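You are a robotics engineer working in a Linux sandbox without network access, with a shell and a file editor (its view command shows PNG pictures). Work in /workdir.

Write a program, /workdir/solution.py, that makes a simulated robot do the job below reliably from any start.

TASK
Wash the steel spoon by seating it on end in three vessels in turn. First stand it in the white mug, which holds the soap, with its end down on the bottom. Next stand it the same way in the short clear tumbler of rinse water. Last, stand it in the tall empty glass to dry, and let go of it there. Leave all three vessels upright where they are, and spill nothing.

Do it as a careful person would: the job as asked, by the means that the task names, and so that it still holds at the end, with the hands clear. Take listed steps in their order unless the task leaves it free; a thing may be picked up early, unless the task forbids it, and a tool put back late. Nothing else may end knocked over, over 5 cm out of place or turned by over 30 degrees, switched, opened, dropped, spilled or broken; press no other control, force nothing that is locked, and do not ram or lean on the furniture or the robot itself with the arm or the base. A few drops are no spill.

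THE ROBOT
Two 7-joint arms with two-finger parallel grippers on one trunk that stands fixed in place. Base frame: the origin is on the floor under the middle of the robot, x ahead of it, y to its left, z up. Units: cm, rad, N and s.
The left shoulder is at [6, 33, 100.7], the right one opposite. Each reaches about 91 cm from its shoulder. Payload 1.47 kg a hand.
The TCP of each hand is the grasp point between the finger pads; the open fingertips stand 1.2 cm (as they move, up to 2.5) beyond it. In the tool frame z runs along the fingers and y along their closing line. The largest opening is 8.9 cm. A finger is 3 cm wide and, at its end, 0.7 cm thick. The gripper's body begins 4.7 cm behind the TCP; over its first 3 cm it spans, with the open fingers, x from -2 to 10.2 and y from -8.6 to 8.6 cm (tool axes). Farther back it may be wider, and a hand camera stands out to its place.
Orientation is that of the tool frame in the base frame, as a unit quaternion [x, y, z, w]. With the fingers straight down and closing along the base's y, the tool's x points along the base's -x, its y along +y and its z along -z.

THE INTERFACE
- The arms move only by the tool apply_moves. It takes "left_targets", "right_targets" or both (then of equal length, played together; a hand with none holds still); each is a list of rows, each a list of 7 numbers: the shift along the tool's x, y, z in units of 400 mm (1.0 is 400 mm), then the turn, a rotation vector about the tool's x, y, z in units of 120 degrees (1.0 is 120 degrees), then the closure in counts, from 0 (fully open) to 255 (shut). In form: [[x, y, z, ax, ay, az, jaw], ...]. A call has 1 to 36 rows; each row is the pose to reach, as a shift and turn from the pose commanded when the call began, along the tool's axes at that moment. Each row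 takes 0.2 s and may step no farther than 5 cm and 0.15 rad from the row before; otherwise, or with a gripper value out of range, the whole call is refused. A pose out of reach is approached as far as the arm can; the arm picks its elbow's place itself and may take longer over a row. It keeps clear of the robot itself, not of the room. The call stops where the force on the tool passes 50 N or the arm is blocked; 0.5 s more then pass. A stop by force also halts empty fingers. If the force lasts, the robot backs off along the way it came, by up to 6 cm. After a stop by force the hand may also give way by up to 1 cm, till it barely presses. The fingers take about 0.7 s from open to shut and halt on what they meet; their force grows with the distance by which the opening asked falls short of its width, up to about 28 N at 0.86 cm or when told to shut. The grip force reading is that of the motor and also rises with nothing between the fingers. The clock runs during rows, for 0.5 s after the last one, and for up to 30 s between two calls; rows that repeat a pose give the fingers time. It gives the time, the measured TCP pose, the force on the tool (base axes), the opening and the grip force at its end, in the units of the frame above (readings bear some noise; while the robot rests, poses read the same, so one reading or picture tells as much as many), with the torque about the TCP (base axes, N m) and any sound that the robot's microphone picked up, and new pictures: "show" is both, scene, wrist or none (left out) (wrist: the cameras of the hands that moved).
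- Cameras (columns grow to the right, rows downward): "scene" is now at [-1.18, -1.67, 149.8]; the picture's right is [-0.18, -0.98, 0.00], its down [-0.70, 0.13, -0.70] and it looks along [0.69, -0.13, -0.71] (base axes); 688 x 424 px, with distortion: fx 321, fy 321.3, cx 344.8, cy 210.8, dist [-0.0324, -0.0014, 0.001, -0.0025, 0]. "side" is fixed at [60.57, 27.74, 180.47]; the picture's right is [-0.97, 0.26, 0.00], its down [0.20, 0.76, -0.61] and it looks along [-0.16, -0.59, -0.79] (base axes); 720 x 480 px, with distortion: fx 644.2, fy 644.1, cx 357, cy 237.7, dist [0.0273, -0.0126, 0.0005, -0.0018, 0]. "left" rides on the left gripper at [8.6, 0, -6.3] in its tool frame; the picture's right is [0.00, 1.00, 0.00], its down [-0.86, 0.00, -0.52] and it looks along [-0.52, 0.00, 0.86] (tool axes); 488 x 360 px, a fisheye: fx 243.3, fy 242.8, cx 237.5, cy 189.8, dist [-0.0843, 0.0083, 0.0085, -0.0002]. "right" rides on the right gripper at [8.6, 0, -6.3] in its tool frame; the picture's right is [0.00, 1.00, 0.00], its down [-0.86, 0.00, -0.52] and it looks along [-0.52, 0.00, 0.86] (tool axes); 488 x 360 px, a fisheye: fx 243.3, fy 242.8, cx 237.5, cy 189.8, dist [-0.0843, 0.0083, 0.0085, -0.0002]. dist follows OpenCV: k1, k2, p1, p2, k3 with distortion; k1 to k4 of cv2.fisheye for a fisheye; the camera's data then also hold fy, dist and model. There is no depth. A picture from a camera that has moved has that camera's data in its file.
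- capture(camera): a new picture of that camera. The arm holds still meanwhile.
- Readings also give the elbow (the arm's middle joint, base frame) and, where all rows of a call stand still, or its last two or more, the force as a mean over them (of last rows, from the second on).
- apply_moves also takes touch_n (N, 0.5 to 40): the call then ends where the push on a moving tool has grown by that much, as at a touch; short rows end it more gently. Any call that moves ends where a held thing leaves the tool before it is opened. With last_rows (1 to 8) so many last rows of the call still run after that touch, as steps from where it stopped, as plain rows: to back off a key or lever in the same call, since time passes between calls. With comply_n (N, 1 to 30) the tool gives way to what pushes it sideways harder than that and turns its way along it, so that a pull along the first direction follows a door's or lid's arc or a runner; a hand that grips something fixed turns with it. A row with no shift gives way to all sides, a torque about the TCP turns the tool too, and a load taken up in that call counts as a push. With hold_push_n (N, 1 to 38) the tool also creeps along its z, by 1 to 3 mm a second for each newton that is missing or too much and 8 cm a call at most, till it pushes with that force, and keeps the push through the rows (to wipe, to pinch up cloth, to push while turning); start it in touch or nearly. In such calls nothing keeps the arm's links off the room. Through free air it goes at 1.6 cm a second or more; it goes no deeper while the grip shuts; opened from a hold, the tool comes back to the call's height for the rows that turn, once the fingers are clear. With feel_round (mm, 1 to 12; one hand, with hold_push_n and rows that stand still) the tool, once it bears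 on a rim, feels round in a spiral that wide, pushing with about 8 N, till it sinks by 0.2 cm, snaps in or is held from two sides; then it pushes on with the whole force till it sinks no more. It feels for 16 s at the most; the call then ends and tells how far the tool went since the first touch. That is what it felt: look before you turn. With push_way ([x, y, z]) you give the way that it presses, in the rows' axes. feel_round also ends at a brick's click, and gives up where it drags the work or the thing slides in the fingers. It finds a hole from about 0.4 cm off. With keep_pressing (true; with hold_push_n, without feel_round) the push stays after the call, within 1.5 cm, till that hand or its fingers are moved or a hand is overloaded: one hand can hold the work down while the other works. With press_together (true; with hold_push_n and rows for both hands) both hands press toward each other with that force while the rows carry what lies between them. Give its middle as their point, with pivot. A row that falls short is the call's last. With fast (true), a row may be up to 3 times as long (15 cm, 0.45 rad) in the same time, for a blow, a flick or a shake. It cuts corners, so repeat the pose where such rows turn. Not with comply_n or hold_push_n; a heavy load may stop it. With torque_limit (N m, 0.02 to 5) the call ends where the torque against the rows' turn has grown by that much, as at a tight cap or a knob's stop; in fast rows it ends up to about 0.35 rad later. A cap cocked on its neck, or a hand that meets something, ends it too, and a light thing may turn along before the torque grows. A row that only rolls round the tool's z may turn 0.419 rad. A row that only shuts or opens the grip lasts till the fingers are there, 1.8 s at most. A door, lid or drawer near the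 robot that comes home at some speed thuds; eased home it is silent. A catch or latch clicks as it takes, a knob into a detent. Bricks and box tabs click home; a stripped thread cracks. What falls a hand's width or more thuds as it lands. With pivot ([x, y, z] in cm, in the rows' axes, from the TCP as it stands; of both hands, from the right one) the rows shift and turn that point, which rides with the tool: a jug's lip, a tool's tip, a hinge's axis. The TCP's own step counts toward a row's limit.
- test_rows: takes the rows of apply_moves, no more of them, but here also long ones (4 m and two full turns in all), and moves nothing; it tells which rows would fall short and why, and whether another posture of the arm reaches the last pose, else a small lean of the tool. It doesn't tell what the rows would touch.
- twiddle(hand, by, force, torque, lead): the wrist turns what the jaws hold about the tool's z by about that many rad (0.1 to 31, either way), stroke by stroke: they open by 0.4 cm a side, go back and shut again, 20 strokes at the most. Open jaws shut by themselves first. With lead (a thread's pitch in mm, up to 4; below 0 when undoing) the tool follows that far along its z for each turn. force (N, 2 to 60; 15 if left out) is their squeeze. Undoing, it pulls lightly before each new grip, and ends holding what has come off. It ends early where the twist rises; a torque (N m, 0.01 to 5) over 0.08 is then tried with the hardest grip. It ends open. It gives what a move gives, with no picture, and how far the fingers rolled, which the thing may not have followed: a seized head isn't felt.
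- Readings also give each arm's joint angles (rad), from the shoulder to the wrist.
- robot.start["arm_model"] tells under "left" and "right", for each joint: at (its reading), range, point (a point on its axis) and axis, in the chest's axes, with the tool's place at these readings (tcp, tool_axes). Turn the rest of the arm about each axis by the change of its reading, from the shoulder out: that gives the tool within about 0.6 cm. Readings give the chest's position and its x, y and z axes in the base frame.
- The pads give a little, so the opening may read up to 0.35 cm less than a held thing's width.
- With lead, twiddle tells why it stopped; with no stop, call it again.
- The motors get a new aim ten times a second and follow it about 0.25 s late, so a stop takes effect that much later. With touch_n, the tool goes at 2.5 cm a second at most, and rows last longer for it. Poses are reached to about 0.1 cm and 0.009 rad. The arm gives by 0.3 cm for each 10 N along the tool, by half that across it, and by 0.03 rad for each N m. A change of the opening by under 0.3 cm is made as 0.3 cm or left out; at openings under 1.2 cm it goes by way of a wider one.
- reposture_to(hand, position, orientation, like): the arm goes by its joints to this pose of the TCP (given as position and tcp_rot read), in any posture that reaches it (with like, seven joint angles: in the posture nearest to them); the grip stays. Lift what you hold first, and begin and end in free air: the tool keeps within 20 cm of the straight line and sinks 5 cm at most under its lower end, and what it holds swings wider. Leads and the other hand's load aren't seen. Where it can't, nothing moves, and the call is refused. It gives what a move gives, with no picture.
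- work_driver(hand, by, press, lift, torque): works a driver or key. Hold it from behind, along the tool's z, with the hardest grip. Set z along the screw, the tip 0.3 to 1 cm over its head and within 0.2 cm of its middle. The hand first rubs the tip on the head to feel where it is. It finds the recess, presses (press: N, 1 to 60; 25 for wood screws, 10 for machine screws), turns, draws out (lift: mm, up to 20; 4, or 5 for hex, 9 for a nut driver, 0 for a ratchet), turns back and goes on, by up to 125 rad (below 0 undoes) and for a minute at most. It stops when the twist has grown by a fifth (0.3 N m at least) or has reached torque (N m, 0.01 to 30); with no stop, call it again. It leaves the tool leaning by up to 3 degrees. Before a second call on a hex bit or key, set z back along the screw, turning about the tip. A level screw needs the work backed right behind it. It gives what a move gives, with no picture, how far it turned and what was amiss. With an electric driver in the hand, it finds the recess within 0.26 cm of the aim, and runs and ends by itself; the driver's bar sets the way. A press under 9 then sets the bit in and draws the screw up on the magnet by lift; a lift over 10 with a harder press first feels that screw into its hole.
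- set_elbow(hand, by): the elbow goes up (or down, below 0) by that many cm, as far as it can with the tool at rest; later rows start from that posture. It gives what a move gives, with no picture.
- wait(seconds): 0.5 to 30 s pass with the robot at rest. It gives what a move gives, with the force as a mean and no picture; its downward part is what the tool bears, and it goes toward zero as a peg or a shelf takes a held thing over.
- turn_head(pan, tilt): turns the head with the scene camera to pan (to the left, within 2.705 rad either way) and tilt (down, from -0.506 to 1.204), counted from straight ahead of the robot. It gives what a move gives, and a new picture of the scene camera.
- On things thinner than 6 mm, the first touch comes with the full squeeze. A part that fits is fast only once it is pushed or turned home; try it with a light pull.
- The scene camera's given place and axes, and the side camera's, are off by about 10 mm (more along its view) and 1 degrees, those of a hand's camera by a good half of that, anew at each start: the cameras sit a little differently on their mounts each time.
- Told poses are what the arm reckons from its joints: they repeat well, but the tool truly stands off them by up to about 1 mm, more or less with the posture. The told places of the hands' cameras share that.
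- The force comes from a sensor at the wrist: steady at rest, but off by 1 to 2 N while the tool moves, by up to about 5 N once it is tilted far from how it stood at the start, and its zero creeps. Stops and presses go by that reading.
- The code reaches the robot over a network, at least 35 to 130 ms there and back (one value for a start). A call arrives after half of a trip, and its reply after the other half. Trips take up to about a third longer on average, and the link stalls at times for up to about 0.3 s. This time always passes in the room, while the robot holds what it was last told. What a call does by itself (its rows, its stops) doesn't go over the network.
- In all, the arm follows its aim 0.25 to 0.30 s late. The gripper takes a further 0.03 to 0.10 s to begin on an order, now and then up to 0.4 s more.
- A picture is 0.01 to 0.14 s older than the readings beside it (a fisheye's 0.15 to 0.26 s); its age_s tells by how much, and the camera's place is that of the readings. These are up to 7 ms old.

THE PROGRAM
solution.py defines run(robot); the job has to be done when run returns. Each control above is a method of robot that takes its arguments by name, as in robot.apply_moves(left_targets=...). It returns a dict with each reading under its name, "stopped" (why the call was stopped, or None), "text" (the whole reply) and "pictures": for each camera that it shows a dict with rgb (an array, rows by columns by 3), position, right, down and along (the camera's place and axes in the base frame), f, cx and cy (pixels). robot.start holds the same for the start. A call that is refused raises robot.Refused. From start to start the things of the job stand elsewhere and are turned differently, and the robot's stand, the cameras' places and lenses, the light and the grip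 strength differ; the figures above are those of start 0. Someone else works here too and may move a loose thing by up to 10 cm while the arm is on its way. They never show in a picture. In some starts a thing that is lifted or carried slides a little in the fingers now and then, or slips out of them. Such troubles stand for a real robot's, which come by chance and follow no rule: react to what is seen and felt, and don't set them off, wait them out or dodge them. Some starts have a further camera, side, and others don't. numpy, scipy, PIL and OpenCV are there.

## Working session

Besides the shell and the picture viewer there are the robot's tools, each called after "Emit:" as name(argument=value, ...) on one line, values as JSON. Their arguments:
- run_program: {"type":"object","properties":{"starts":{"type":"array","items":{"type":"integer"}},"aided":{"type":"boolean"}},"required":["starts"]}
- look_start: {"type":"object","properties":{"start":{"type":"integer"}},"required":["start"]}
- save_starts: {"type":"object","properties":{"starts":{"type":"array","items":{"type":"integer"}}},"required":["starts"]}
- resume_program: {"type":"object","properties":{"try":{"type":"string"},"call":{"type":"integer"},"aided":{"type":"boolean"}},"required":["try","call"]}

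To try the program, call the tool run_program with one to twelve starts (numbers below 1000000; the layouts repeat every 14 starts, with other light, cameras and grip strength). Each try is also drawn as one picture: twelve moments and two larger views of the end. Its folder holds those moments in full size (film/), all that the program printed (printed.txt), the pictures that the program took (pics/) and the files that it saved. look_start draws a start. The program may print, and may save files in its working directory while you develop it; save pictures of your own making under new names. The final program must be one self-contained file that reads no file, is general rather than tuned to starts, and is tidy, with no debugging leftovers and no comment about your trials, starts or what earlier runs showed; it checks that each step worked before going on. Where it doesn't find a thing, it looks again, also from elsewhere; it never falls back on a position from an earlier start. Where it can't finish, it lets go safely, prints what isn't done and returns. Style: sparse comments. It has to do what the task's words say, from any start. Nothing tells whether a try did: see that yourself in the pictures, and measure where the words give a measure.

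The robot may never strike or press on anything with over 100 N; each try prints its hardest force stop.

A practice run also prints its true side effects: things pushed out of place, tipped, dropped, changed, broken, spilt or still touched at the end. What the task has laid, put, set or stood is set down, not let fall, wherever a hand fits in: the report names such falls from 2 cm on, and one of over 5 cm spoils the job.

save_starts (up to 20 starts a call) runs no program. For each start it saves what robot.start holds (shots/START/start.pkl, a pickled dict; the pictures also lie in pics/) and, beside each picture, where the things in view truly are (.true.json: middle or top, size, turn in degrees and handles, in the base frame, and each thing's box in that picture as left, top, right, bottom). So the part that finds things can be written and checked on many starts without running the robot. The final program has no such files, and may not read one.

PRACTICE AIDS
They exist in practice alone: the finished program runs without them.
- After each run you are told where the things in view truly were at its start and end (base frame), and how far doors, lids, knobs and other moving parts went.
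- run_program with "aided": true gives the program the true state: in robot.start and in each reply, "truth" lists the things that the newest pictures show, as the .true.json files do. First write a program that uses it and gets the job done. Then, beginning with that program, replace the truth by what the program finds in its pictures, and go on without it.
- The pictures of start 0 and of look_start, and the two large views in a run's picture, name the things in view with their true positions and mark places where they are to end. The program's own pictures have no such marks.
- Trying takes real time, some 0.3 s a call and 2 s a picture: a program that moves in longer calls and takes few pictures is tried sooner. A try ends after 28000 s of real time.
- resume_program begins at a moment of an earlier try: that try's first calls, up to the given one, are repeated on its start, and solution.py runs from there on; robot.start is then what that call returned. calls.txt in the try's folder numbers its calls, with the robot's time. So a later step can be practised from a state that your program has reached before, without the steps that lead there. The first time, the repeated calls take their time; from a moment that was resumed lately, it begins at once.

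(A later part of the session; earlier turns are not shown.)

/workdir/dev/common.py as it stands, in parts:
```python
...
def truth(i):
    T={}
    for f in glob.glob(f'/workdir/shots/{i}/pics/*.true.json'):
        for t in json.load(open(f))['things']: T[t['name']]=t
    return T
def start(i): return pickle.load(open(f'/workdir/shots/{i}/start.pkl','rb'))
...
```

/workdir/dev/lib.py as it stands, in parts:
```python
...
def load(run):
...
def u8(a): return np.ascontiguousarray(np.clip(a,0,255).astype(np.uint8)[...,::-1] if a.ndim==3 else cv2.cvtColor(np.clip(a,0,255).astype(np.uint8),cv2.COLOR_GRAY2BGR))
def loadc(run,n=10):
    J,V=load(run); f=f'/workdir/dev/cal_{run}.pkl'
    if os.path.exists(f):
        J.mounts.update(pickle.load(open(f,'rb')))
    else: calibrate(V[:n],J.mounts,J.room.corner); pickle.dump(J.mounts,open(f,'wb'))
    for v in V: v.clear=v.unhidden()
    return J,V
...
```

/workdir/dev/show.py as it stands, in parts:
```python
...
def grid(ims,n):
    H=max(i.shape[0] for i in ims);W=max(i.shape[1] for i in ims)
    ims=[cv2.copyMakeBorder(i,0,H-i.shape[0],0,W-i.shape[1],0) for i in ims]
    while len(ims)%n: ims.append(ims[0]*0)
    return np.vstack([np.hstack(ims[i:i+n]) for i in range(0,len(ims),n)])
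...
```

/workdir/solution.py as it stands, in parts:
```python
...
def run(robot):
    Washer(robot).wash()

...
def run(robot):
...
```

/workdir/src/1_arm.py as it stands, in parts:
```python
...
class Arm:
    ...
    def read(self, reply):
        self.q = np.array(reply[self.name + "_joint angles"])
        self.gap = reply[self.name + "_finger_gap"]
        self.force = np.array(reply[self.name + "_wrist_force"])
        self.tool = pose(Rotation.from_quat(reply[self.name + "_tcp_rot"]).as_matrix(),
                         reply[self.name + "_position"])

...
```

```bash
cd /workdir; cat src/5_wash.py; cat dev/aided.py dev/rec.py
```

```text
class Washer(Robot):
    """The steps of the job."""

    def __init__(self, robot):
        super().__init__(robot)
        self.todo = list(VESSELS)
        self.lying = None

    @property
    def holder(self):
        return next((arm for arm in self.arms.values() if arm.spoon is not None), None)

    # choosing

    def dip_options(self, arm, name, grip, other=None):
        """The best spoon pose in a vessel, the posture above it and the cost."""
        vessel = VESSELS[name]
        spoons, lean = stood(self.room.vessels[name], vessel)
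        gap = RELEASE_GAP if name == list(VESSELS)[-1] else 0.5
        q, index, cost = self.room.options(arm, spoons @ grip, gap, Z * hover(vessel), other=other)
        if len(q) == 0:
            return None, None, np.inf
        best = np.argmin(cost + lean[index])
        return spoons[index[best]], q[best], cost[best] + lean[index[best]]

    def dipping_grips(self):
        """The grips on the handle's end with which each arm serves all vessels, and their costs."""
        grips = {name: [] for name in self.arms}
        for arm, slant, camera in product(self.arms.values(), (20, 30, 40, 50), (-1, 1)):
            pair = [flat_grip(1.6, np.radians(slant), side, camera) for side in (-1, 1)]
            cost = max(self.dip_options(arm, name, pair[0])[2] for name in self.todo)
            if np.isfinite(cost):
                grips[arm.name] += [(grip, cost + 0.015 * (50 - slant) + 0.3 * (camera < 0)) for grip in pair]
        if not any(grips.values()):
            raise Trouble("neither arm reaches all vessels")
        return grips

    @staticmethod
    def onward_cost(held, grips):
        return min([cost + crowding(grip_room(held, grip)) for grip, cost in grips], default=np.inf)

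    def pick_plan(self, grips):
        picks = list(product((6.5, 7.5, 8.5, 9.5, 10.5), np.radians([-42, -33, -24, -12, 0, 12, 24, 33, 42]), (-1, 1)))
        tools = level(self.lying) @ np.array([edge_grip(*pick) for pick in picks])
        held = inv(self.lying) @ tools
        plans = []
        for arm in self.arms.values():
            q, index, cost = self.room.options(arm, tools, PICKING_GAP, 8 * Z)
            least, which = cheapest(index, cost, len(tools))
            for i in np.nonzero(np.isfinite(least))[0]:
                onward = min(self.onward_cost(held[i], grips[self.other(arm).name]),
                             5 + 3 * (not grips[arm.name]) + self.onward_cost(held[i], BETWEEN_GRIPS))
                total = least[i] + onward + 0.25 * abs(picks[i][0] - 8.5) + 0.5 * abs(abs(picks[i][1]) - 0.3)
                plans.append((total, arm, tools[i], q[which[i]]))
        if not plans:
            raise Trouble("no hand can get at the spoon")
        dbg("pick", *min(plans, key=lambda plan: plan[0])[:1])
        return min(plans, key=lambda plan: plan[0])[1:]

    def meeting(self, giver, grips):
        """A grip for the other hand, and postures in which both meet above the counter."""
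        taker, count = self.other(giver), 1500
        grips = [(grip, cost + crowding(grip_room(inv(giver.spoon), grip))) for grip, cost in grips]
        grips = sorted((g for g in grips if g[1] < 50), key=lambda g: g[1])[:4]
        middle = self.rng.uniform((9, 10, 9), (28, 36, 26), (count, 3))
        rots = Rotation.random(count, self.rng).as_matrix()
        spoons = pose(rots, place(self.room.corner, middle) - rots @ spoon_point(10.0))
        tools = spoons @ inv(giver.spoon)
        q, index, cost = self.room.options(giver, tools, PASSING_GAP, spoon=giver.spoon)
        least, which = cheapest(index, cost, count)
        to_vessel = norm(place(self.room.corner, middle)[:, None, :2] - list(self.room.vessels.values()), axis=2)
        least += 0.06 * middle[:, 2] + 0.1 * np.maximum(11 - to_vessel.min(1), 0)
        least += 0.08 * np.maximum(16 - middle[:, 0], 0) + 0.4 * tools[:, 2, 2]
        top = np.argsort(least)[:min(150, np.isfinite(least).sum())]
        plans = []
        for grip, extra in grips if len(top) else []:
            reach = spoons[top] @ grip
            q_taker, index, cost = self.room.options(taker, reach, PASSING_GAP, -STANDOFF * reach[:, :3, 2])
            cost += least[top][index] + extra
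            plans += [(cost[k], grip, q[which[top[index[k]]]], q_taker[k]) for k in np.argsort(cost)[:150]]
        if not plans:
            return None
        cost, grip, q_giver, q_taker = (np.array(column) for column in zip(*plans))
        gone, leaves = giver.shifted(q_giver, -STANDOFF * giver.frames(q_giver)[7][:, :3, 2])
        near, _ = taker.shifted(q_taker, STANDOFF * taker.frames(q_taker)[7][:, :3, 2])
        room = self.room.clearance(giver, gone, PASSING_GAP)
        for pair in ((q_giver, q_taker), (q_giver, near), (gone, near)):
            (first, radii), (second, _) = giver.balls(pair[0], PASSING_GAP), taker.balls(pair[1], PASSING_GAP)
            for a, b in ((first, second), (second, first)):
                room = np.minimum(room, (ball_distance(a, b, radii) - radii)[:, :LINK_COUNT].min(1) - 3)
        cost += crowding(np.where(leaves, room, -1))
        best = np.argmin(cost)
        dbg("meeting", cost[best], place(inv(self.room.corner) @ giver.frames(q_giver[best])[7] @ giver.spoon, spoon_point(np.array([0, 18.9]))).ravel())
        return (grip[best], q_giver[best], q_taker[best]) if cost[best] < 50 else None

    # doing

    def check_hold(self, arm):
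        if arm.gap < 0.06:
            raise SpoonLost("the fingers are empty")

    def pick_up(self):
        arm, tool, q = self.pick_plan(self.dipping_grips())
        dbg("picker", arm.name, (inv(self.lying) @ tool)[:3, 2:].T.ravel())
        self.stand_by(self.other(arm))
        self.grip(arm, PICKING_GAP)
        self.go(arm, q)
        grip = inv(level(self.lying)) @ tool
        if not self.spoon_still_there():
            return
        tool = level(self.lying) @ grip
        self.slide(arm, pose(at=8 * Z) @ tool)
        if not self.slide(arm, pose(at=0.6 * Z) @ tool, step=0.5, touch_n=4):
            self.slide(arm, pose(at=-0.6 * Z) @ tool, step=0.08, touch_n=2.5)
        height = arm.tool[2, 3] - tool[2, 3]
        dbg("touched", height)
        if height < 0.4:
            self.shift(arm, 0.06 * Z)
            self.grip(arm, 0)
            if 0.2 < arm.gap < 1.8:
                arm.spoon = inv(arm.tool) @ self.lying
            else:
                self.grip(arm, PICKING_GAP)
        dbg("gap", arm.gap)
        self.lying = None
        self.slide(arm, pose(at=8 * Z) @ tool, step=0.6)
        if arm.spoon is None:
            raise Trouble("the fingers missed the spoon")
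        self.check_hold(arm)

    def hand_over(self, giver, grip, q_giver, q_taker):
        taker = self.other(giver)
        self.grip(taker, PASSING_GAP)
        self.make_way(taker, giver, q_giver)
        self.go(giver, q_giver)
        self.go(taker, q_taker)
        self.see_held(giver)
        if grip_room(inv(giver.spoon), grip) < -0.3:
            raise Trouble("the spoon has shifted in the fingers")
        tool = giver.tool @ giver.spoon @ grip
        self.slide(taker, tool @ pose(at=-5 * Z))
        if not self.slide(taker, tool, step=0.5, touch_n=4):
            self.grip(taker, 1.5, 0)
        dbg("taken", taker.gap, giver.gap, taker.force, (inv(tool) @ taker.tool)[:3, 3])
        if not 0.06 < taker.gap < 1.8:
            self.grip(taker, PASSING_GAP)
            self.shift(taker, -STANDOFF * taker.tool[:3, 2])
            raise Trouble("the second hand missed the spoon")
        taker.spoon, giver.spoon = inv(taker.tool) @ giver.tool @ giver.spoon, None
        self.grip(giver, PASSING_GAP - 0.8)
        self.shift(giver, -STANDOFF * giver.tool[:3, 2], step=1.0)
        self.check_hold(taker)

    def regrip(self):
        """Pass the spoon on: to a grip for dipping if there is one, else to a grip in between."""
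        giver, grips = self.holder, self.dipping_grips()
        between = [(grip, cost + min(self.onward_cost(grip, grips[giver.name]), 20)) for grip, cost in BETWEEN_GRIPS]
        for choice in (grips[self.other(giver).name],) * 2 + (between,):
            plan = self.meeting(giver, choice)
            if plan:
                return self.hand_over(giver, *plan)
        raise Trouble("the hands cannot meet")

    def make_way(self, arm, mover, goal):
        """Send an arm to where it watches the counter, clear of the other's goal."""
        self.watch(arm, LOOKOUT[arm.name], avoid=mover.balls(goal, mover.gap, mover.spoon))

    def stand_by(self, arm):
        self.watch(arm, LOOKOUT[arm.name])

    def dip(self, name):
        """Lower the spoon into a vessel until its tip bears on the bottom."""
        arm, vessel = self.holder, VESSELS[name]
        spoon, q, cost = self.dip_options(arm, name, inv(arm.spoon))
        dbg("dip", name, cost, q)
        self.make_way(self.other(arm), arm, q)
        self.go(arm, q)
        before = self.room.vessels[name]
        if not self.vessel_still_there(name, self.see_held(arm)):
            return
        tool = pose(at=(*(self.room.vessels[name] - before), 0)) @ spoon @ inv(arm.spoon)
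        above = pose(at=hover(vessel) * Z) @ tool
        self.slide(arm, above)
        touched = (self.slide(arm, pose(at=1.5 * Z) @ tool, step=0.45, touch_n=2.0)
                   or self.slide(arm, pose(at=-1.5 * Z) @ tool, step=0.12, touch_n=1.5))
        height = arm.tool[2, 3] - tool[2, 3]
        dbg("bottom", height, touched[:20], arm.force)
        if touched and height < 0.9:
            self.call("wait", seconds=2.0)
            self.report()
            self.check_hold(arm)
            self.todo.remove(name)
            if not self.todo:
                return self.let_go(arm)
        self.slide(arm, above, step=1.0)

    def let_go(self, arm):
        arm.spoon = None
        self.grip(arm, *np.linspace(0.8, RELEASE_GAP, 8))
        self.shift(arm, 4 * Z - 3 * arm.tool[:3, 2], step=0.5)
        self.shift(arm, 6 * Z)

    def wash(self):
        self.find_room()
        self.survey()
        for _ in range(14):
            try:
                arm = self.holder
                if not self.todo:
                    break
                if arm is None:
                    self.find_things()
                    self.pick_up()
                elif (inv(arm.spoon)[0, 3] > 3.5
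                      or self.dip_options(arm, self.todo[0], inv(arm.spoon))[0] is None):
                    self.regrip()
                else:
                    self.dip(self.todo[0])
            except SpoonLost as trouble:
                print(trouble)
                for arm in self.arms.values():
                    arm.spoon = None
            except Trouble as trouble:
                print(trouble)
        for arm in self.arms.values():
            self.stand_by(arm)
        self.look("left", "right", "scene")
        print("left to do:", self.todo)


def run(robot):
    Washer(robot).wash()

class Washer(Washer):
    def survey(self):
        V=[]
        for h in ('left','right'):
            for s in SURVEY[h]+[LOOKOUT[h]]:
                self.watch(self.arms[h],s); V+=self.look(h)
        V+=self.look('scene'); calibrate(V,self.mounts,self.room.corner)
        self.room.corner,_=find_corner(V[:-1],self.room.corner,5,np.linspace(-.08,.08,17),.25)
    def find_things(self):
        self.look('scene','left','right'); T=self.robot.truth; R=self.room; R.clutter=[]
        for n in VESSELS:
            c=np.array(T[n]['centre'][:2]); a=np.radians(T[n]['yaw']); d=np.array([np.cos(a),np.sin(a)])
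            if n=='mug': c=c-1.85*d; R.clutter.append((*(c+5.7*d),2,1,9))
            R.vessels[n]=c
        for x,y,r,f,t in ((55.6,19.5,12.4,0,10.6),(59.6,6.2,4.5,7.5,10),(80.3,16.5,13,0,14),(81.2,-28,3.3,0,21),(88,-12,2.5,0,10)): R.clutter.append((*R.point(x-42,y+38,0)[:2],r,f,t))
        self.lying=pose(turn(2,np.radians(T['spoon']['yaw'])),[*T['spoon']['centre'][:2],91.5])@pose(at=(-9.45,0,0))
    def spoon_still_there(self):
        old=self.lying; self.find_things(); return norm(old-self.lying)<1
    def vessel_still_there(self,name,views):
        old=self.room.vessels[name]; T=self.robot.truth[name]; a=np.radians(T['yaw'])
        self.room.vessels[name]=np.array(T['centre'][:2])-(name=='mug')*1.85*np.array([np.cos(a),np.sin(a)]); return norm(old-self.room.vessels[name])<1
    def see_held(self,arm):
        self.call('wait',seconds=.5); V=self.look('scene','left','right'); self.check_hold(arm); self.tell(arm); note('held',arm=arm.name,spoon=arm.spoon); return V
    def tell(self,arm):
        t=self.robot.truth['spoon']; dbg('truth in model',place(inv(arm.tool@arm.spoon),np.array([t['centre'],t['handles'][0]])).ravel()-[9.45,0,.9,6.85,0,.8],t['foot_top_z'],arm.gap)
    def report(self):
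        self.look('scene',self.other(self.holder).name); self.tell(self.holder)


import pickle as _pk, time as _time, traceback as _tb
class _Rec:
    def __init__(s,r):
        s.r=r; s.start=r.start; s.Refused=r.Refused; s.log=[('start',{},r.start)]; s.truth={t['name']:t for t in r.start.get('truth',[])}
    def __getattr__(s,n):
        def f(**k):
            try: r=getattr(s.r,n)(**k)
            except s.r.Refused as e:
                print('REFUSED',len(s.log),n,str(e)[:300]); raise
            s.log.append((n,k,r)); s.truth.update({t['name']:t for t in r.get('truth',[])})
            if n=='reposture_to':
                d=np.array(r[k['hand']+'_joint angles'])-k['like']
                if np.abs(d).max()>.25: print('  posture off',len(s.log)-1,d.round(2),np.round(k['like'],2))
            odd=[l for l in r['text'].split('\n') if not l.startswith(('left_','right_','chest','head','time','taken')) and 'joints allow' not in l and 'as much as was asked' not in l]
            if odd: print('  !',len(s.log)-1,n,r.get('time'),odd)
            return r
        return f
_run=run
_REC=None
def dbg(*a):
    print('[%d]'%(len(_REC.log)-1),*[np.round(x,2) if isinstance(x,(np.ndarray,float,np.floating)) else x for x in a])
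def note(tag,**k): _REC.notes.append((len(_REC.log)-1,tag,k))
def run(robot):
    global _REC
    np.set_printoptions(suppress=True,linewidth=200)
    _REC=r=_Rec(robot); r.notes=[]; t=_time.time(); c=_time.process_time()
    import io,contextlib
    buf=io.StringIO()
    try:
        with contextlib.redirect_stdout(buf): _run(r)
    finally:
        _pk.dump((r.log,r.notes),open('log.pkl','wb')); open('out.txt','w').write(buf.getvalue())
        print('\n'.join(l[:200] for l in buf.getvalue().split('\n') if l and not l.startswith('['))[-900:]); print('real %.0f cpu %.0f'%(_time.time()-t,_time.process_time()-c))
```

```bash
cd /workdir/dev; cat lib.py common.py dry.py ov2.py; ls ../runs/006_start9 ../runs/006_start9/pics; cat ../runs/006_start9/out.txt | cut -c1-220; cat ../runs/006_start9/calls.txt | head -5 | cut -c1-300
```

```text
from common import *; from show import grid; import time,os
np.set_printoptions(suppress=True,linewidth=200,precision=2)
exec(''.join(open(f).read() for f in sorted(glob.glob('/workdir/src/[0-9]_*.py'))))
def dbg(*a): pass
def note(*a,**k): pass
class Fake:
    def __init__(s,st): s.start=st
def load(run):
    log,notes=pickle.load(open(glob.glob(f'/workdir/runs/{run}/log.pkl')[0],'rb'))
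    J=Robot(Fake(log[0][2])); V=[]; T={}
    for n,(name,k,r) in enumerate(log):
        if 'left_position' in r:
            for a in J.arms.values(): a.read(r)
        T={**T,**{t['name']:t for t in r.get('truth',[])}}
        if name=='capture':
            v=J.view(k['camera'],r['pictures'][k['camera']]); v.n=n; v.T=T; v.tools={h:a.tool for h,a in J.arms.items()}; V.append(v)
    J.i=int(run.split('start')[1]); J.room=Room(pose(at=off(J.i)+[42,-38,91.5])); J.log=log; J.notes=notes
    return J,V
def u8(a): return np.ascontiguousarray(np.clip(a,0,255).astype(np.uint8)[...,::-1] if a.ndim==3 else cv2.cvtColor(np.clip(a,0,255).astype(np.uint8),cv2.COLOR_GRAY2BGR))
def loadc(run,n=10):
    J,V=load(run); f=f'/workdir/dev/cal_{run}.pkl'
    if os.path.exists(f):
        J.mounts.update(pickle.load(open(f,'rb')))
    else: calibrate(V[:n],J.mounts,J.room.corner); pickle.dump(J.mounts,open(f,'wb'))
    for v in V: v.clear=v.unhidden()
    return J,V
def tpos(T,n):
    c=np.array(T[n]['centre'][:2]); a=np.radians(T[n]['yaw'])
    return c-(n=='mug')*1.85*np.array([np.cos(a),np.sin(a)])
def tspoon(T): return pose(turn(2,np.radians(T['spoon']['yaw'])),[*T['spoon']['centre'][:2],91.5])@pose(at=(-9.45,0,0))
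import json,glob,pickle,numpy as np
def truth(i):
    T={}
    for f in glob.glob(f'/workdir/shots/{i}/pics/*.true.json'):
        for t in json.load(open(f))['things']: T[t['name']]=t
    return T
def start(i): return pickle.load(open(f'/workdir/shots/{i}/start.pkl','rb'))
import cv2
def project(p,X):
    X=np.asarray(X,float)
    R=np.array([p['right'],p['down'],p['along']]); c=(X-np.array(p['position']))@R.T
    d=p['dist']
    if p['model']=='fisheye':
        r=np.hypot(c[...,0],c[...,1])+1e-9; t=np.arctan2(r,c[...,2]); t2=t*t
        s=t*(1+t2*(d[0]+t2*(d[1]+t2*(d[2]+t2*d[3]))))/r
        x,y=c[...,0]*s,c[...,1]*s
    else:
        z=np.maximum(c[...,2],1e-3); a,b=c[...,0]/z,c[...,1]/z; r2=np.minimum(a*a+b*b,3)
        k=1+r2*(d[0]+r2*(d[1]+r2*d[4]))
        x=a*k+2*d[2]*a*b+d[3]*(r2+2*a*a); y=b*k+d[2]*(r2+2*b*b)+2*d[3]*a*b
    return np.stack([x*p['f']+p['cx'],y*p['fy']+p['cy']],-1)
def ray(p,uv):
    K=np.array([[p['f'],0,p['cx']],[0,p['fy'],p['cy']],[0,0,1.]]); uv=np.array(uv,float).reshape(-1,1,2)
    n=(cv2.fisheye.undistortPoints(uv,K,np.array(p['dist'],float)) if p['model']=='fisheye' else cv2.undistortPoints(uv,K,np.array(p['dist'],float))).reshape(-1,2)
    d=np.c_[n,np.ones(len(n))]@np.array([p['right'],p['down'],p['along']]); return d/np.linalg.norm(d,axis=1,keepdims=True)
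def onplane(p,uv,z,ax=2):
    d=ray(p,uv); o=np.array(p['position']); return o+d*((z-o[ax])/d[:,ax])[:,None]
OFF={0:(0,0),1:(0,-5),2:(5,0),3:(15,25),4:(-5,-5),5:(0,0),6:(0,-5),7:(0,0),8:(5,-5),9:(0,-5),10:(5,0),11:(0,0),12:(0,0),13:(-5,-5)}
def off(i): return np.array([*OFF[i%14],0.])
def rect(p,z,x0,x1,y0,y1,s):
    xs=np.arange(x1,x0,-s); ys=np.arange(y1,y0,-s)
    X=np.stack([*np.meshgrid(xs,ys,indexing='ij'),np.full((len(xs),len(ys)),z)],-1)
    uv=project(p,X).astype(np.float32)
    return cv2.remap(p['rgb'],uv[...,0],uv[...,1],cv2.INTER_CUBIC)
def tri(obs):
    A=np.zeros((3,3));b=np.zeros(3);L=[]
    for i,c,uv in obs:
        p=start(i)['pictures'][c]; d=ray(p,uv)[0]; o=p['position']-off(i); M=np.eye(3)-np.outer(d,d); A+=M;b+=M@o;L.append((M,o))
    X=np.linalg.solve(A,b); return X.round(1),[round(float(np.linalg.norm(M@(X-o))),1) for M,o in L]
# kinematic stand-in, to catch plain errors before a real try
import sys; from common import *
src=open('../solution.py').read(); exec(src[:src.index('import pickle as _pk')])
def dbg(*a): print(*[np.round(x,2) if isinstance(x,(np.ndarray,float,np.floating)) else x for x in a])
def note(*a,**k): pass
np.set_printoptions(suppress=True,linewidth=200)
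class Sim:
    class Refused(Exception): pass
    def __init__(s,i):
        s.start=start(i); s.r=dict(s.start); s.truth=truth(i); s.A={h:Arm(h,s.start) for h in ('left','right')}; s.n=0
    def put(s,h,q):
        T=s.A[h].frames(np.array(q))[7]; s.r.update({h+'_joint angles':list(q),h+'_position':T[:3,3],h+'_tcp_rot':Rotation.from_matrix(T[:3,:3]).as_quat(),'stopped':None}); s.A[h].read(s.r); s.n+=1
    def reposture_to(s,hand,like,**k): s.put(hand,like); return s.r
    def wait(s,**k): s.r['stopped']=None; return s.r
    turn_head=wait
    def capture(s,camera): return s.start
    def apply_moves(s,touch_n=None,**k):
        (key,rows),=k.items(); h=key.split('_')[0]; a=s.A[h]; row=np.array(rows[-1],float); stop=touch_n in (1.5,2.5)
        T=a.tool@nudge(np.r_[row[:3]*40,row[3:6]*np.radians(120)]*(.5 if stop else 1))
        q,ok=a.shifted(a.q[None],T[:3,3]-a.tool[:3,3]); s.put(h,q[0]); s.r[h+'_finger_gap']=max(.3,8.9*(1-row[6]/255)); s.r['stopped']='touch' if stop else None
        if not ok[0]: print('SHORT',q)
        return s.r
Washer.survey=lambda s:None; Washer.tell=lambda *a:None; Washer.look=lambda *a:[]
import time
for i in map(int,sys.argv[1:]):
    t=time.time(); S=Sim(i); print('=====',i); run(S); print(S.n,time.time()-t)
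from feas import *; from show import grid
def near(a,R,q,gap=0):
    c,r=a.balls(np.array(q),gap); l=place(inv(R.corner),c)
    for b in (1,2):
        d=box_distance([np.maximum(lo-v,v-hi) for v,lo,hi in zip(l.T,*FURNITURE[b])])-r; k=d.argmin(); print('  box',b,'ball',k,l[k].round(1),r[k],d[k].round(1))
def draw(st,r,p):
    im=np.ascontiguousarray(p['rgb'][:,:,::-1]); im=(255*(im/255.)**.55).astype(np.uint8).copy()
    for h in ('right',):
        a=Arm(h,st); m=np.zeros(im.shape[:2],np.uint8)
        for C,rad in zip(*a.balls(np.array(r[h+'_joint angles']),r[h+'_finger_gap'])):
            if (C-p['position'])@p['along']<.5*norm(C-p['position']): continue
            F=axes(C-p['position'],np.array([1,.1,0])); t=np.linspace(0,6.3,30)
            cv2.fillPoly(m,[project(p,C+rad*(np.outer(np.cos(t),F[:,0])+np.outer(np.sin(t),F[:,1]))).astype(np.int32)],1)
        cv2.drawContours(im,cv2.findContours(m,cv2.RETR_LIST,1)[0],-1,(0,0,255))
    return im
if __name__=='__main__':
    st=start(9); a=Arm('right',st); R,sp=true_room(9)
    L=pickle.load(open('../runs/003_start9/log.pkl','rb'))
    for t,r in L:
        if r['stopped'] and 'blocked' in r['stopped']: print(t); near(a,R,r['right_joint angles'])
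    for i in (3,9,13,5): print(i); near(Arm('right',start(i)),true_room(i)[0],start(i)['right_joint angles'],8.9)
    cv2.imwrite('m0.png',grid([draw(st,L[-2][1],L[-2][1]['pictures']['scene']),draw(st,L[-2][1],L[-1][1]['pictures']['side'])],2))
../runs/006_start9:
calls.txt
film
film.png
log.pkl
out.txt
pics
printed.txt
solution.py

../runs/006_start9/pics:
000_left.json
000_left.png
000_right.json
000_right.png
000_scene.json
000_scene.png
000_side.json
000_side.png
001_scene.json
001_scene.png
005_left.json
005_left.png
009_left.json
009_left.png
012_left.json
012_left.png
017_left.json
017_left.png
022_left.json
022_left.png
028_right.json
028_right.png
034_right.json
034_right.png
038_right.json
038_right.png
042_right.json
042_right.png
043_scene.json
043_scene.png
044_scene.json
044_scene.png
045_left.json
045_left.png
046_right.json
046_right.png
054_scene.json
054_scene.png
055_left.json
055_left.png
056_right.json
056_right.png
090_scene.json
090_scene.png
091_left.json
091_left.png
092_right.json
092_right.png
109_scene.json
109_scene.png
110_left.json
110_left.png
111_right.json
111_right.png
127_scene.json
127_scene.png
128_left.json
128_left.png
129_right.json
129_right.png
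145_scene.json
145_scene.png
146_left.json
146_left.png
147_right.json
147_right.png
162_scene.json
162_scene.png
163_left.json
163_left.png
164_right.json
164_right.png
181_scene.json
181_scene.png
182_left.json
182_left.png
183_right.json
183_right.png
202_scene.json
202_scene.png
203_left.json
203_left.png
204_right.json
204_right.png
217_scene.json
217_scene.png
218_left.json
218_left.png
219_right.json
219_right.png
233_scene.json
233_scene.png
234_left.json
234_left.png
235_right.json
235_right.png
250_scene.json
250_scene.png
251_left.json
251_left.png
252_right.json
252_right.png
267_scene.json
267_scene.png
268_left.json
268_left.png
269_right.json
269_right.png
284_left.json
284_left.png
285_right.json
285_right.png
286_scene.json
286_scene.png
[39] pick 3.08
[39] picker left [ 0.54  0.   -0.84  8.4   0.    2.91]
[50] touched 0.04
[52] gap 0.81
[53] meeting 3.74 [16.43 25.38 27.11 19.58 32.45  9.83]
REFUSED 57 reposture_to it found no way there; nothing moved
REFUSED 57 reposture_to it found no way there; nothing moved
REFUSED 57 reposture_to it found no way there; nothing moved
REFUSED 57 reposture_to it found no way there; nothing moved
the left arm cannot go there
[56] meeting 3.47 [18.59 29.22 28.19 15.78 32.75  9.8 ]
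REFUSED 60 reposture_to it found no way there; nothing moved
REFUSED 60 reposture_to it found no way there; nothing moved
REFUSED 60 reposture_to it found no way there; nothing moved
REFUSED 60 reposture_to it found no way there; nothing moved
the left arm cannot go there
[59] meeting 3.6 [14.68 38.55 17.88 31.95 30.86 16.81]
[69] truth in model [-0.71 -0.1  -0.65 -0.58 -0.14  0.05] [104.1, 113.2] 0.76
[71] taken 3.39 0.76 [ 0.1  0.  -2.2] [-0.12 -0.07 -3.08]
the second hand missed the spoon
[73] meeting 3.47 [16.75 35.02 19.13 35.17 34.14 14.85]
[85] truth in model [-0.72 -0.11 -0.68 -0.68 -0.11  0.17] [102.6, 114.3] 0.76
[87] taken 3.39 0.76 [ 0.  -0.7  1.1] [-0.03 -0.08 -2.23]
the second hand missed the spoon
[89] meeting 4.1 [19.97 22.5  25.74 26.5  21.19  8.01]
[100] truth in model [-0.68 -0.11 -0.69 -0.65 -0.09  0.24] [100.3, 117.9] 0.76
[102] taken 3.39 0.76 [ 0.4  0.2 -1.8] [ 0.01 -0.04 -2.7 ]
the second hand missed the spoon
[104] meeting 4.11 [19.88 31.18 32.27 26.64 28.61 14.77]
[116] truth in model [-0.67 -0.09 -0.63 -0.67 -0.09  0.22] [107.6, 124.0] 0.76
[118] taken 3.39 0.76 [-1.8 -0.4 -2.2] [-0.08 -0.01 -1.9 ]
the second hand missed the spoon
[120] meeting 3.55 [20.34 25.35 27.14 27.63 28.18  9.9 ]
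[131] truth in model [-0.75 -0.09 -0.64 -0.64 -0.1   0.17] [101.7, 119.9] 0.76
[133] taken 3.39 0.76 [-1.6 -0.5 -2.3] [-0.07 -0.   -2.14]
the second hand missed the spoon
[135] meeting 3.73 [11.52 33.65 22.07 27.85 35.98 12.77]
[148] truth in model [-0.75 -0.09 -0.62 -0.71 -0.07  0.13] [101.2, 116.9] 0.73
[150] taken 3.39 0.76 [-0.5 -1.   1.7] [-0.01 -0.05 -2.26]
the second hand missed the spoon
[152] meeting 3.87 [ 6.78 32.   21.38 24.85 31.33 15.77]
[167] truth in model [-0.81 -0.09 -0.63 -0.7  -0.07  0.17] [104.1, 116.2] 0.73
[169] taken 3.39 0.73 [ 0.2 -0.3 -1.2] [ 0.04 -0.03 -3.12]
the second hand missed the spoon
[171] meeting 3.66 [24.84 23.73 27.02 30.38 26.15  9.08]
[181] truth in model [-0.8  -0.05 -0.63 -0.68 -0.11  0.25] [100.8, 119.8] 0.73
[183] taken 3.39 0.73 [ 0.3  0.  -1.9] [ 0.08 -0.04 -1.16]
the second hand missed the spoon
[185] meeting 3.92 [15.86 23.58 29.07 27.06 30.02 15.23]
[196] truth in model [-0.81  0.31 -0.36 -0.67 -0.06  0.77] [105.0, 123.0] 0.25
[199] taken 0.0 0.25 [-0.2  0.4 -2.4] [-0.01 -0.12 -0.01]
the second hand missed the spoon
[201] meeting 3.6 [12.11 31.86 22.26 23.22 35.93  7.48]
[212] truth in model [-0.89  0.34 -0.41 -0.63 -0.08  0.91] [97.8, 115.8] 0.25
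[215] taken 0.0 0.25 [-0.3  0.4 -2.6] [ 0.04  0.01 -0.04]
the second hand missed the spoon
[217] meeting 3.47 [18.29 29.67 20.19 27.32 40.15  7.27]
[228] truth in model [-0.72  0.31 -0.51 -0.32 -0.16  1.07] [95.9, 114.9] 0.25
[231] taken 0.0 0.25 [-0.5  0.3 -2.3] [-0.01  0.07 -0.02]
the second hand missed the spoon
left to do: ['mug', 'tumbler', 'tall glass']
1 1.9 s turn_head
2 3.7 s reposture_to
3 5.1 s reposture_to
4 6.1 s wait
5 6.2 s capture
```

View /workdir/start0/pics/000_side.png

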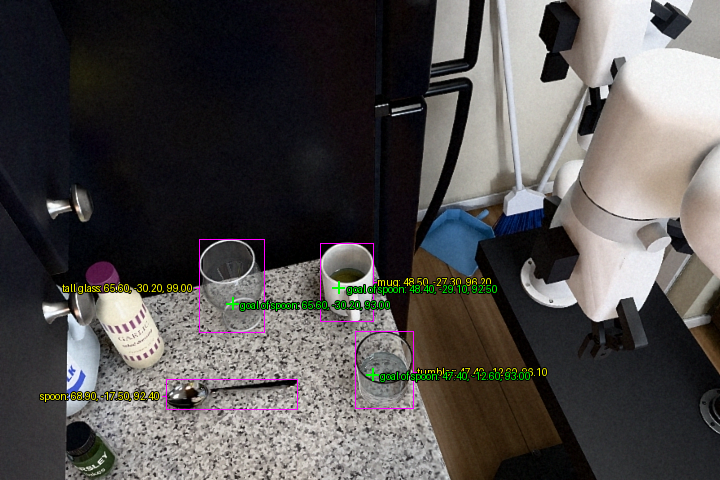

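```bash
cd /workdir/dev; cat show.py; cat > e5.py <<'E'
from lib import *
import sys
J,V=loadc('006_start1')
for v in V: print(v.n,v.name,end='; ')
print()
print(open('../runs/006_start1/out.txt').read()[:2500])
ims=[]
for v in V:
    if v.name!='scene' and v.n>40 and len(ims)<12:
        im=u8(v.rgb); cv2.putText(im,f'{v.n} {v.name}',(5,20),0,.6,(0,255,255),2); ims.append(im)
cv2.imwrite('m0.png',grid(ims,4))
for n,(name,k,r) in enumerate(J.log):
    for t in r.get('truth',[]):
        if t['name']=='spoon' and n<70: print(n,name,t['centre'],t['yaw'])
E
python3 e5.py
```

```text
import sys; from common import *
def grid(ims,n):
    H=max(i.shape[0] for i in ims);W=max(i.shape[1] for i in ims)
    ims=[cv2.copyMakeBorder(i,0,H-i.shape[0],0,W-i.shape[1],0) for i in ims]
    while len(ims)%n: ims.append(ims[0]*0)
    return np.vstack([np.hstack(ims[i:i+n]) for i in range(0,len(ims),n)])
def pics(run,cam,tags=None):
    L=pickle.load(open(glob.glob(f'/workdir/runs/{run}*/log.pkl')[0],'rb'))
    return [(t,r['pictures'][cam]) for t,r in L if cam in r['pictures'] and (tags is None or t in tags)]
5 left; 8 left; 11 left; 15 left; 19 left; 23 right; 27 right; 30 right; 33 right; 34 scene; 35 scene; 36 left; 37 right; 46 scene; 47 left; 48 right; 64 scene; 65 left; 66 right; 79 scene; 80 left; 81 right; 92 scene; 93 left; 94 right; 105 scene; 106 left; 107 right; 117 scene; 118 left; 119 right; 130 scene; 131 left; 132 right; 137 scene; 138 left; 146 scene; 147 left; 148 right; 153 left; 154 right; 155 scene; 
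  posture off 31 [ 0.5  -0.32  0.19  0.05 -0.35 -0.45  0.26] [ 1.39  1.48 -2.65  1.94  1.15  2.08  1.45]
[37] pick 5.81
[37] picker left [-0.41  0.   -0.91  6.15  0.    2.89]
[51] touched 0.02
[53] gap 0.69
[54] meeting 5.21 [13.18 26.47 20.16 25.81 40.57 20.03]
[66] truth in model [-5.54 -0.13 -0.18 -5.55 -0.11 -0.3 ] [109.6, 114.0] 0.69
[69] taken 0.28 0.69 [-5.8  3.1  0.7] [-0.02  0.44  0.16]
[71] dip mug 0.28 [ 1.85  0.67 -2.04  1.65 -0.05  1.55  1.07]
[81] truth in model [-5.53 -0.36 -0.08 -5.53 -0.48  0.02] [108.9, 128.0] 0.24
[84] bottom -1.56  [-0.3 -0.4 -0.6]
[85] dip mug 0.03 [ 1.85  0.67 -2.04  1.65 -0.05  1.55  1.07]
[94] truth in model [-5.53 -0.85 -0.14 -5.54 -0.71  0.12] [108.9, 128.0] 0.24
[97] bottom -1.5  [-0.1 -0.2 -0.7]
[98] dip mug 0.03 [ 1.85  0.67 -2.04  1.65 -0.05  1.55  1.07]
[107] truth in model [-5.43 -1.12 -0.11 -5.54 -0.95  0.05] [108.8, 128.0] 0.24
[109] bottom 2.82 stopped in row 21 (r [-0.3 -0.4 -0.3]
[110] dip mug 0.03 [ 1.85  0.67 -2.04  1.65 -0.05  1.55  1.07]
[119] truth in model [-5.65 -3.05 -0.13 -5.55 -2.28  0.1 ] [109.0, 128.3] 0.2
[122] bottom 1.43 stopped in row 4 (ri [-0.2 -0.2 -0.5]
[123] dip mug 0.03 [ 1.85  0.67 -2.04  1.65 -0.05  1.55  1.07]
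[132] truth in model [-5.93 -3.88 -0.14 -5.73 -2.89  0.04] [109.4, 128.4] 0.24
[135] bottom -1.52 stopped in row 26 (r [-0.9 -0.4 -0.3]
[138] truth in model [-5.96 -3.97 -0.02 -5.76 -2.96  0.07] [97.0, 115.9] 0.24
[139] dip tumbler 0.06 [ 1.94  0.59 -1.82  1.54 -0.03  1.39  0.93]
[148] truth in model [-6.03 -4.16 -0.09 -5.83 -3.09  0.01] [109.3, 128.2] 0.15
neither arm reaches all vessels
neither arm reaches all vessels
neither arm reaches all vessels
neither arm reaches all vessels
neither arm reaches all vessels
neither arm reaches all vessels
left to do: ['tumbler', 'tall glass']

0 start [62.0, -9.0, 92.4] 180.0
1 turn_head [62.0, -9.0, 92.4] 180.0
2 reposture_to [62.0, -9.0, 92.4] 180.0
3 reposture_to [62.0, -9.0, 92.4] 180.0
4 wait [62.0, -9.0, 92.4] 180.0
5 capture [62.0, -9.0, 92.4] 180.0
6 reposture_to [62.0, -9.0, 92.4] 180.0
7 wait [62.0, -9.0, 92.4] 180.0
8 capture [62.0, -9.0, 92.4] 180.0
9 reposture_to [62.0, -9.0, 92.4] 180.0
10 wait [62.0, -9.0, 92.4] 180.0
11 capture [62.0, -9.0, 92.4] 180.0
12 reposture_to [62.0, -9.0, 92.4] 180.0
13 reposture_to [62.0, -9.0, 92.4] 180.0
14 wait [62.0, -9.0, 92.4] 180.0
15 capture [62.0, -9.0, 92.4] 180.0
16 reposture_to [62.0, -9.0, 92.4] 180.0
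17 reposture_to [62.0, -9.0, 92.4] 180.0
18 wait [62.0, -9.0, 92.4] 180.0
19 capture [62.0, -9.0, 92.4] 180.0
20 reposture_to [62.0, -9.0, 92.4] 180.0
21 reposture_to [62.0, -9.0, 92.4] 180.0
22 wait [62.0, -9.0, 92.4] 180.0
23 capture [62.0, -9.0, 92.4] 180.0
24 reposture_to [62.0, -9.0, 92.4] 180.0
25 reposture_to [62.0, -9.0, 92.4] 180.0
26 wait [62.0, -9.0, 92.4] 180.0
27 capture [62.0, -9.0, 92.4] 180.0
28 reposture_to [62.0, -9.0, 92.4] 180.0
29 wait [62.0, -9.0, 92.4] 180.0
30 capture [62.0, -9.0, 92.4] 180.0
31 reposture_to [62.0, -9.0, 92.4] 180.0
32 wait [62.0, -9.0, 92.4] 180.0
33 capture [62.0, -9.0, 92.4] 180.0
34 capture [62.0, -9.0, 92.4] 180.0
35 capture [62.0, -9.0, 92.4] 180.0
36 capture [62.0, -9.0, 92.4] 180.0
37 capture [62.0, -9.0, 92.4] 180.0
38 reposture_to [62.0, -9.0, 92.4] 180.0
39 reposture_to [62.0, -9.0, 92.4] 180.0
40 reposture_to [62.0, -9.0, 92.4] 180.0
41 wait [62.0, -9.0, 92.4] 180.0
42 apply_moves [62.0, -9.0, 92.4] 180.0
43 reposture_to [62.0, -9.0, 92.4] 180.0
44 reposture_to [62.0, -9.0, 92.4] 180.0
45 reposture_to [62.0, -9.0, 92.4] 180.0
46 capture [62.0, -9.0, 92.4] 180.0
47 capture [62.0, -9.0, 92.4] 180.0
48 capture [62.0, -9.0, 92.4] 180.0
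49 apply_moves [62.0, -9.0, 92.4] 180.0
50 apply_moves [67.9, -8.4, 92.4] -180.0
51 apply_moves [67.9, -8.4, 92.4] -180.0
52 apply_moves [67.9, -8.4, 92.4] -180.0
53 apply_moves [67.6, -8.9, 92.4] 179.0
54 apply_moves [67.6, -8.9, 100.3] 179.0
55 apply_moves [67.5, -8.9, 100.3] 179.0
56 reposture_to [67.5, -8.9, 100.3] 179.0
57 wait [67.5, -8.9, 100.3] 179.0
58 reposture_to [72.3, -3.7, 114.9] -152.0
59 reposture_to [68.8, -3.6, 111.1] -136.0
60 reposture_to [66.1, -4.5, 112.7] -141.0
61 reposture_to [57.9, -13.6, 111.8] 48.0
62 reposture_to [57.9, -13.5, 111.8] 48.0
63 wait [57.9, -13.5, 111.8] 48.0
64 capture [57.9, -13.5, 111.8] 48.0
65 capture [57.9, -13.5, 111.8] 48.0
66 capture [57.9, -13.5, 111.8] 48.0
67 apply_moves [57.9, -13.5, 111.8] 48.0
68 apply_moves [58.0, -13.5, 111.8] 48.0
69 apply_moves [58.0, -13.5, 111.6] 42.0
```

View /workdir/dev/m0.png

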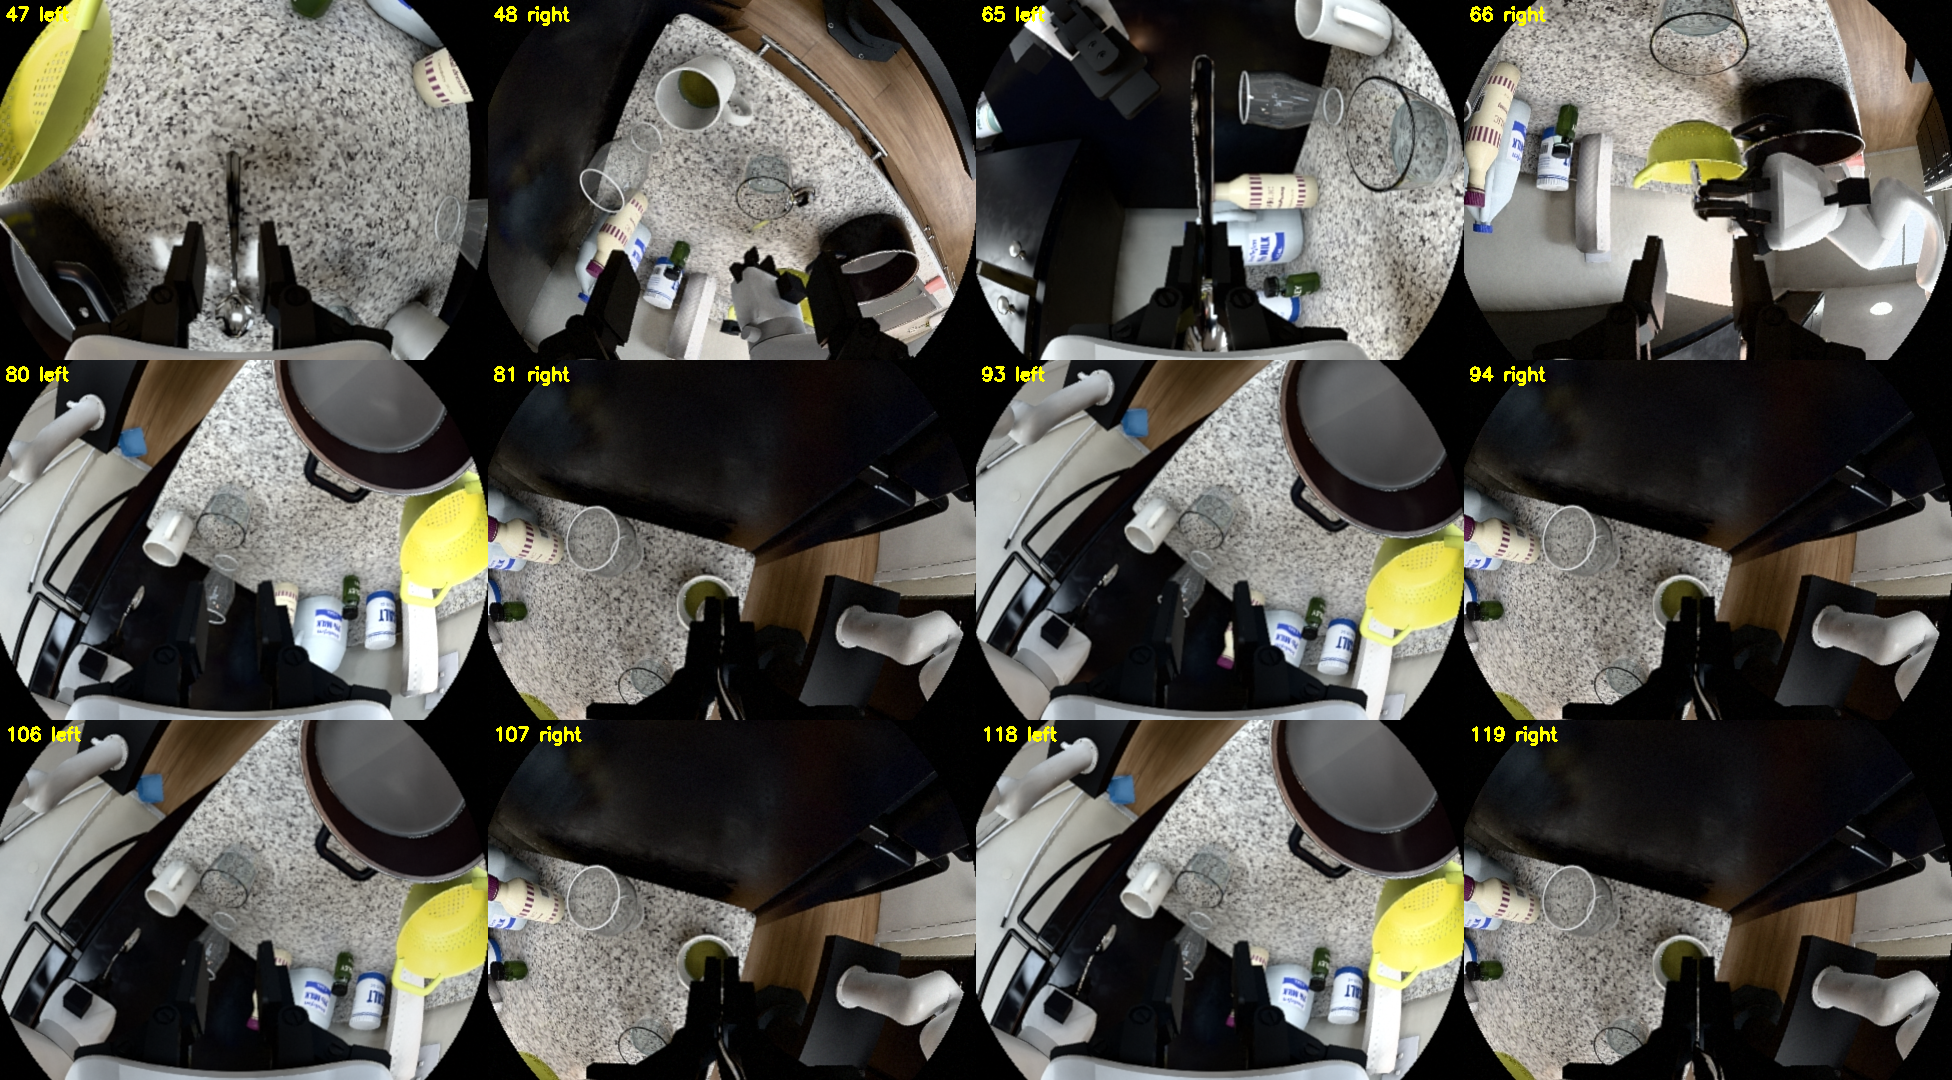

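```bash
cd /workdir/dev; grep -n "REFUSED\|posture off" ../runs/00[56]*/out.txt | cut -c1-200 | awk '!s[$2 $3 substr($1,1,22)]++'; cat > replay.py <<'E'
import sys,pickle,re,numpy as np
np.set_printoptions(suppress=True,linewidth=200,precision=2)
d='/workdir/runs/'+sys.argv[1]
src=open(d+'/solution.py').read(); exec(src[:src.index('import pickle as _pk')])
def dbg(*a): pass
def note(*a,**k): pass
log,_=pickle.load(open(d+'/log.pkl','rb'))
ref=[int(x) for x in re.findall(r'REFUSED (\d+)',open(d+'/out.txt').read())]
class Done(BaseException): pass
class R:
    class Refused(Exception): pass
    def __init__(s): s.start=log[0][2]; s.n=1; s.truth={t['name']:t for t in s.start.get('truth',[])}; s.last=s.start
    def __getattr__(s,n):
        def f(**k):
            if ref and ref[0]==s.n:
                ref.pop(0); h=k['hand']; print(s.n,h,'from',np.array(s.last[h+'_joint angles']),'to',np.array(k['like']),np.array(s.last[h+'_position']),np.array(k['position']))
                if not ref: raise Done
                raise s.Refused()
            r=log[s.n][2]; assert log[s.n][0]==n,(s.n,n); s.n+=1; s.truth.update({t['name']:t for t in r.get('truth',[])})
            if 'left_position' in r: s.last=r
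            return r
        return f
try: run(R())
except Done: pass
E
python3 replay.py 006_start9; python3 replay.py 006_start3; python3 -c "
from common import *
print(start(0)['arm_model']['left']['range'])"
```

```text
../runs/005_start3/out.txt:10:  posture off 30 [ 0.04 -0.16  0.19  0.03 -0.26 -0.08  0.12] [ 1.7   1.05 -1.82  1.16  0.63  1.44  2.01]
../runs/006_start1/out.txt:1:  posture off 31 [ 0.5  -0.32  0.19  0.05 -0.35 -0.45  0.26] [ 1.39  1.48 -2.65  1.94  1.15  2.08  1.45]
../runs/006_start10/out.txt:9:  posture off 72 [ 0.29  0.34  0.15  0.03 -0.38 -0.36  0.11] [-1.46 -1.08  0.9   1.67  1.38  1.71  1.29]
../runs/006_start3/out.txt:6:REFUSED 58 reposture_to it found no way there; nothing moved
../runs/006_start3/out.txt:10:REFUSED 76 reposture_to it found no way there; nothing moved
../runs/006_start9/out.txt:6:REFUSED 57 reposture_to it found no way there; nothing moved
../runs/006_start9/out.txt:12:REFUSED 60 reposture_to it found no way there; nothing moved
57 left from [ 1.02  0.91 -0.75  0.9   0.28  0.99  0.55] to [ 1.16  0.47 -0.77  1.37  0.93  0.98  1.77] [ 70.65  -9.66 102.37] [ 59.9  -12.41 111.68]
57 left from [ 1.02  0.91 -0.75  0.9   0.28  0.99  0.55] to [ 1.16  0.47 -0.77  1.37  0.93  0.98  1.77] [ 70.65  -9.66 102.37] [ 59.9  -12.41 111.68]
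57 left from [ 1.02  0.91 -0.75  0.9   0.28  0.99  0.55] to [ 1.16  0.47 -0.77  1.37  0.93  0.98  1.77] [ 70.65  -9.66 102.37] [ 59.9  -12.41 111.68]
57 left from [ 1.02  0.91 -0.75  0.9   0.28  0.99  0.55] to [ 1.16  0.47 -0.77  1.37  0.93  0.98  1.77] [ 70.65  -9.66 102.37] [ 59.9  -12.41 111.68]
the left arm cannot go there
60 left from [ 1.02  0.91 -0.75  0.91  0.28  0.99  0.55] to [ 1.44  0.31 -0.92  1.66  0.91  0.67  2.24] [ 70.64  -9.64 102.38] [ 58.49 -10.37 111.96]
60 left from [ 1.02  0.91 -0.75  0.91  0.28  0.99  0.55] to [ 1.44  0.31 -0.92  1.66  0.91  0.67  2.24] [ 70.64  -9.64 102.38] [ 58.49 -10.37 111.96]
60 left from [ 1.02  0.91 -0.75  0.91  0.28  0.99  0.55] to [ 1.44  0.31 -0.92  1.66  0.91  0.67  2.24] [ 70.64  -9.64 102.38] [ 58.49 -10.37 111.96]
60 left from [ 1.02  0.91 -0.75  0.91  0.28  0.99  0.55] to [ 1.44  0.31 -0.92  1.66  0.91  0.67  2.24] [ 70.64  -9.64 102.38] [ 58.49 -10.37 111.96]
58 left from [ 0.26  0.63 -0.32  0.89  0.63  0.92  0.35] to [0.1  0.66 0.24 1.01 1.3  1.03 1.48] [ 82.5   20.91 119.72] [ 74.4   -1.63 121.66]
76 right from [ 1.05  0.81 -0.85  1.02 -2.04 -0.42  2.24] to [ 1.08  0.74 -0.83  1.27 -1.86  0.07  0.89] [ 66.74  15.93 107.58] [ 74.26   8.09 109.82]
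76 right from [ 1.05  0.81 -0.85  1.02 -2.04 -0.42  2.24] to [ 1.01  0.87 -0.96  1.03 -1.7  -0.17  0.91] [ 66.74  15.93 107.58] [ 75.3   10.82 112.3 ]
[[-3.05433, 3.05433], [-2.02458, 2.05949], [-3.05433, 3.05433], [-0.05236, 3.15905], [-3.05433, 3.05433], [-1.65806, 3.10669], [-3.05433, 3.05433]]
```

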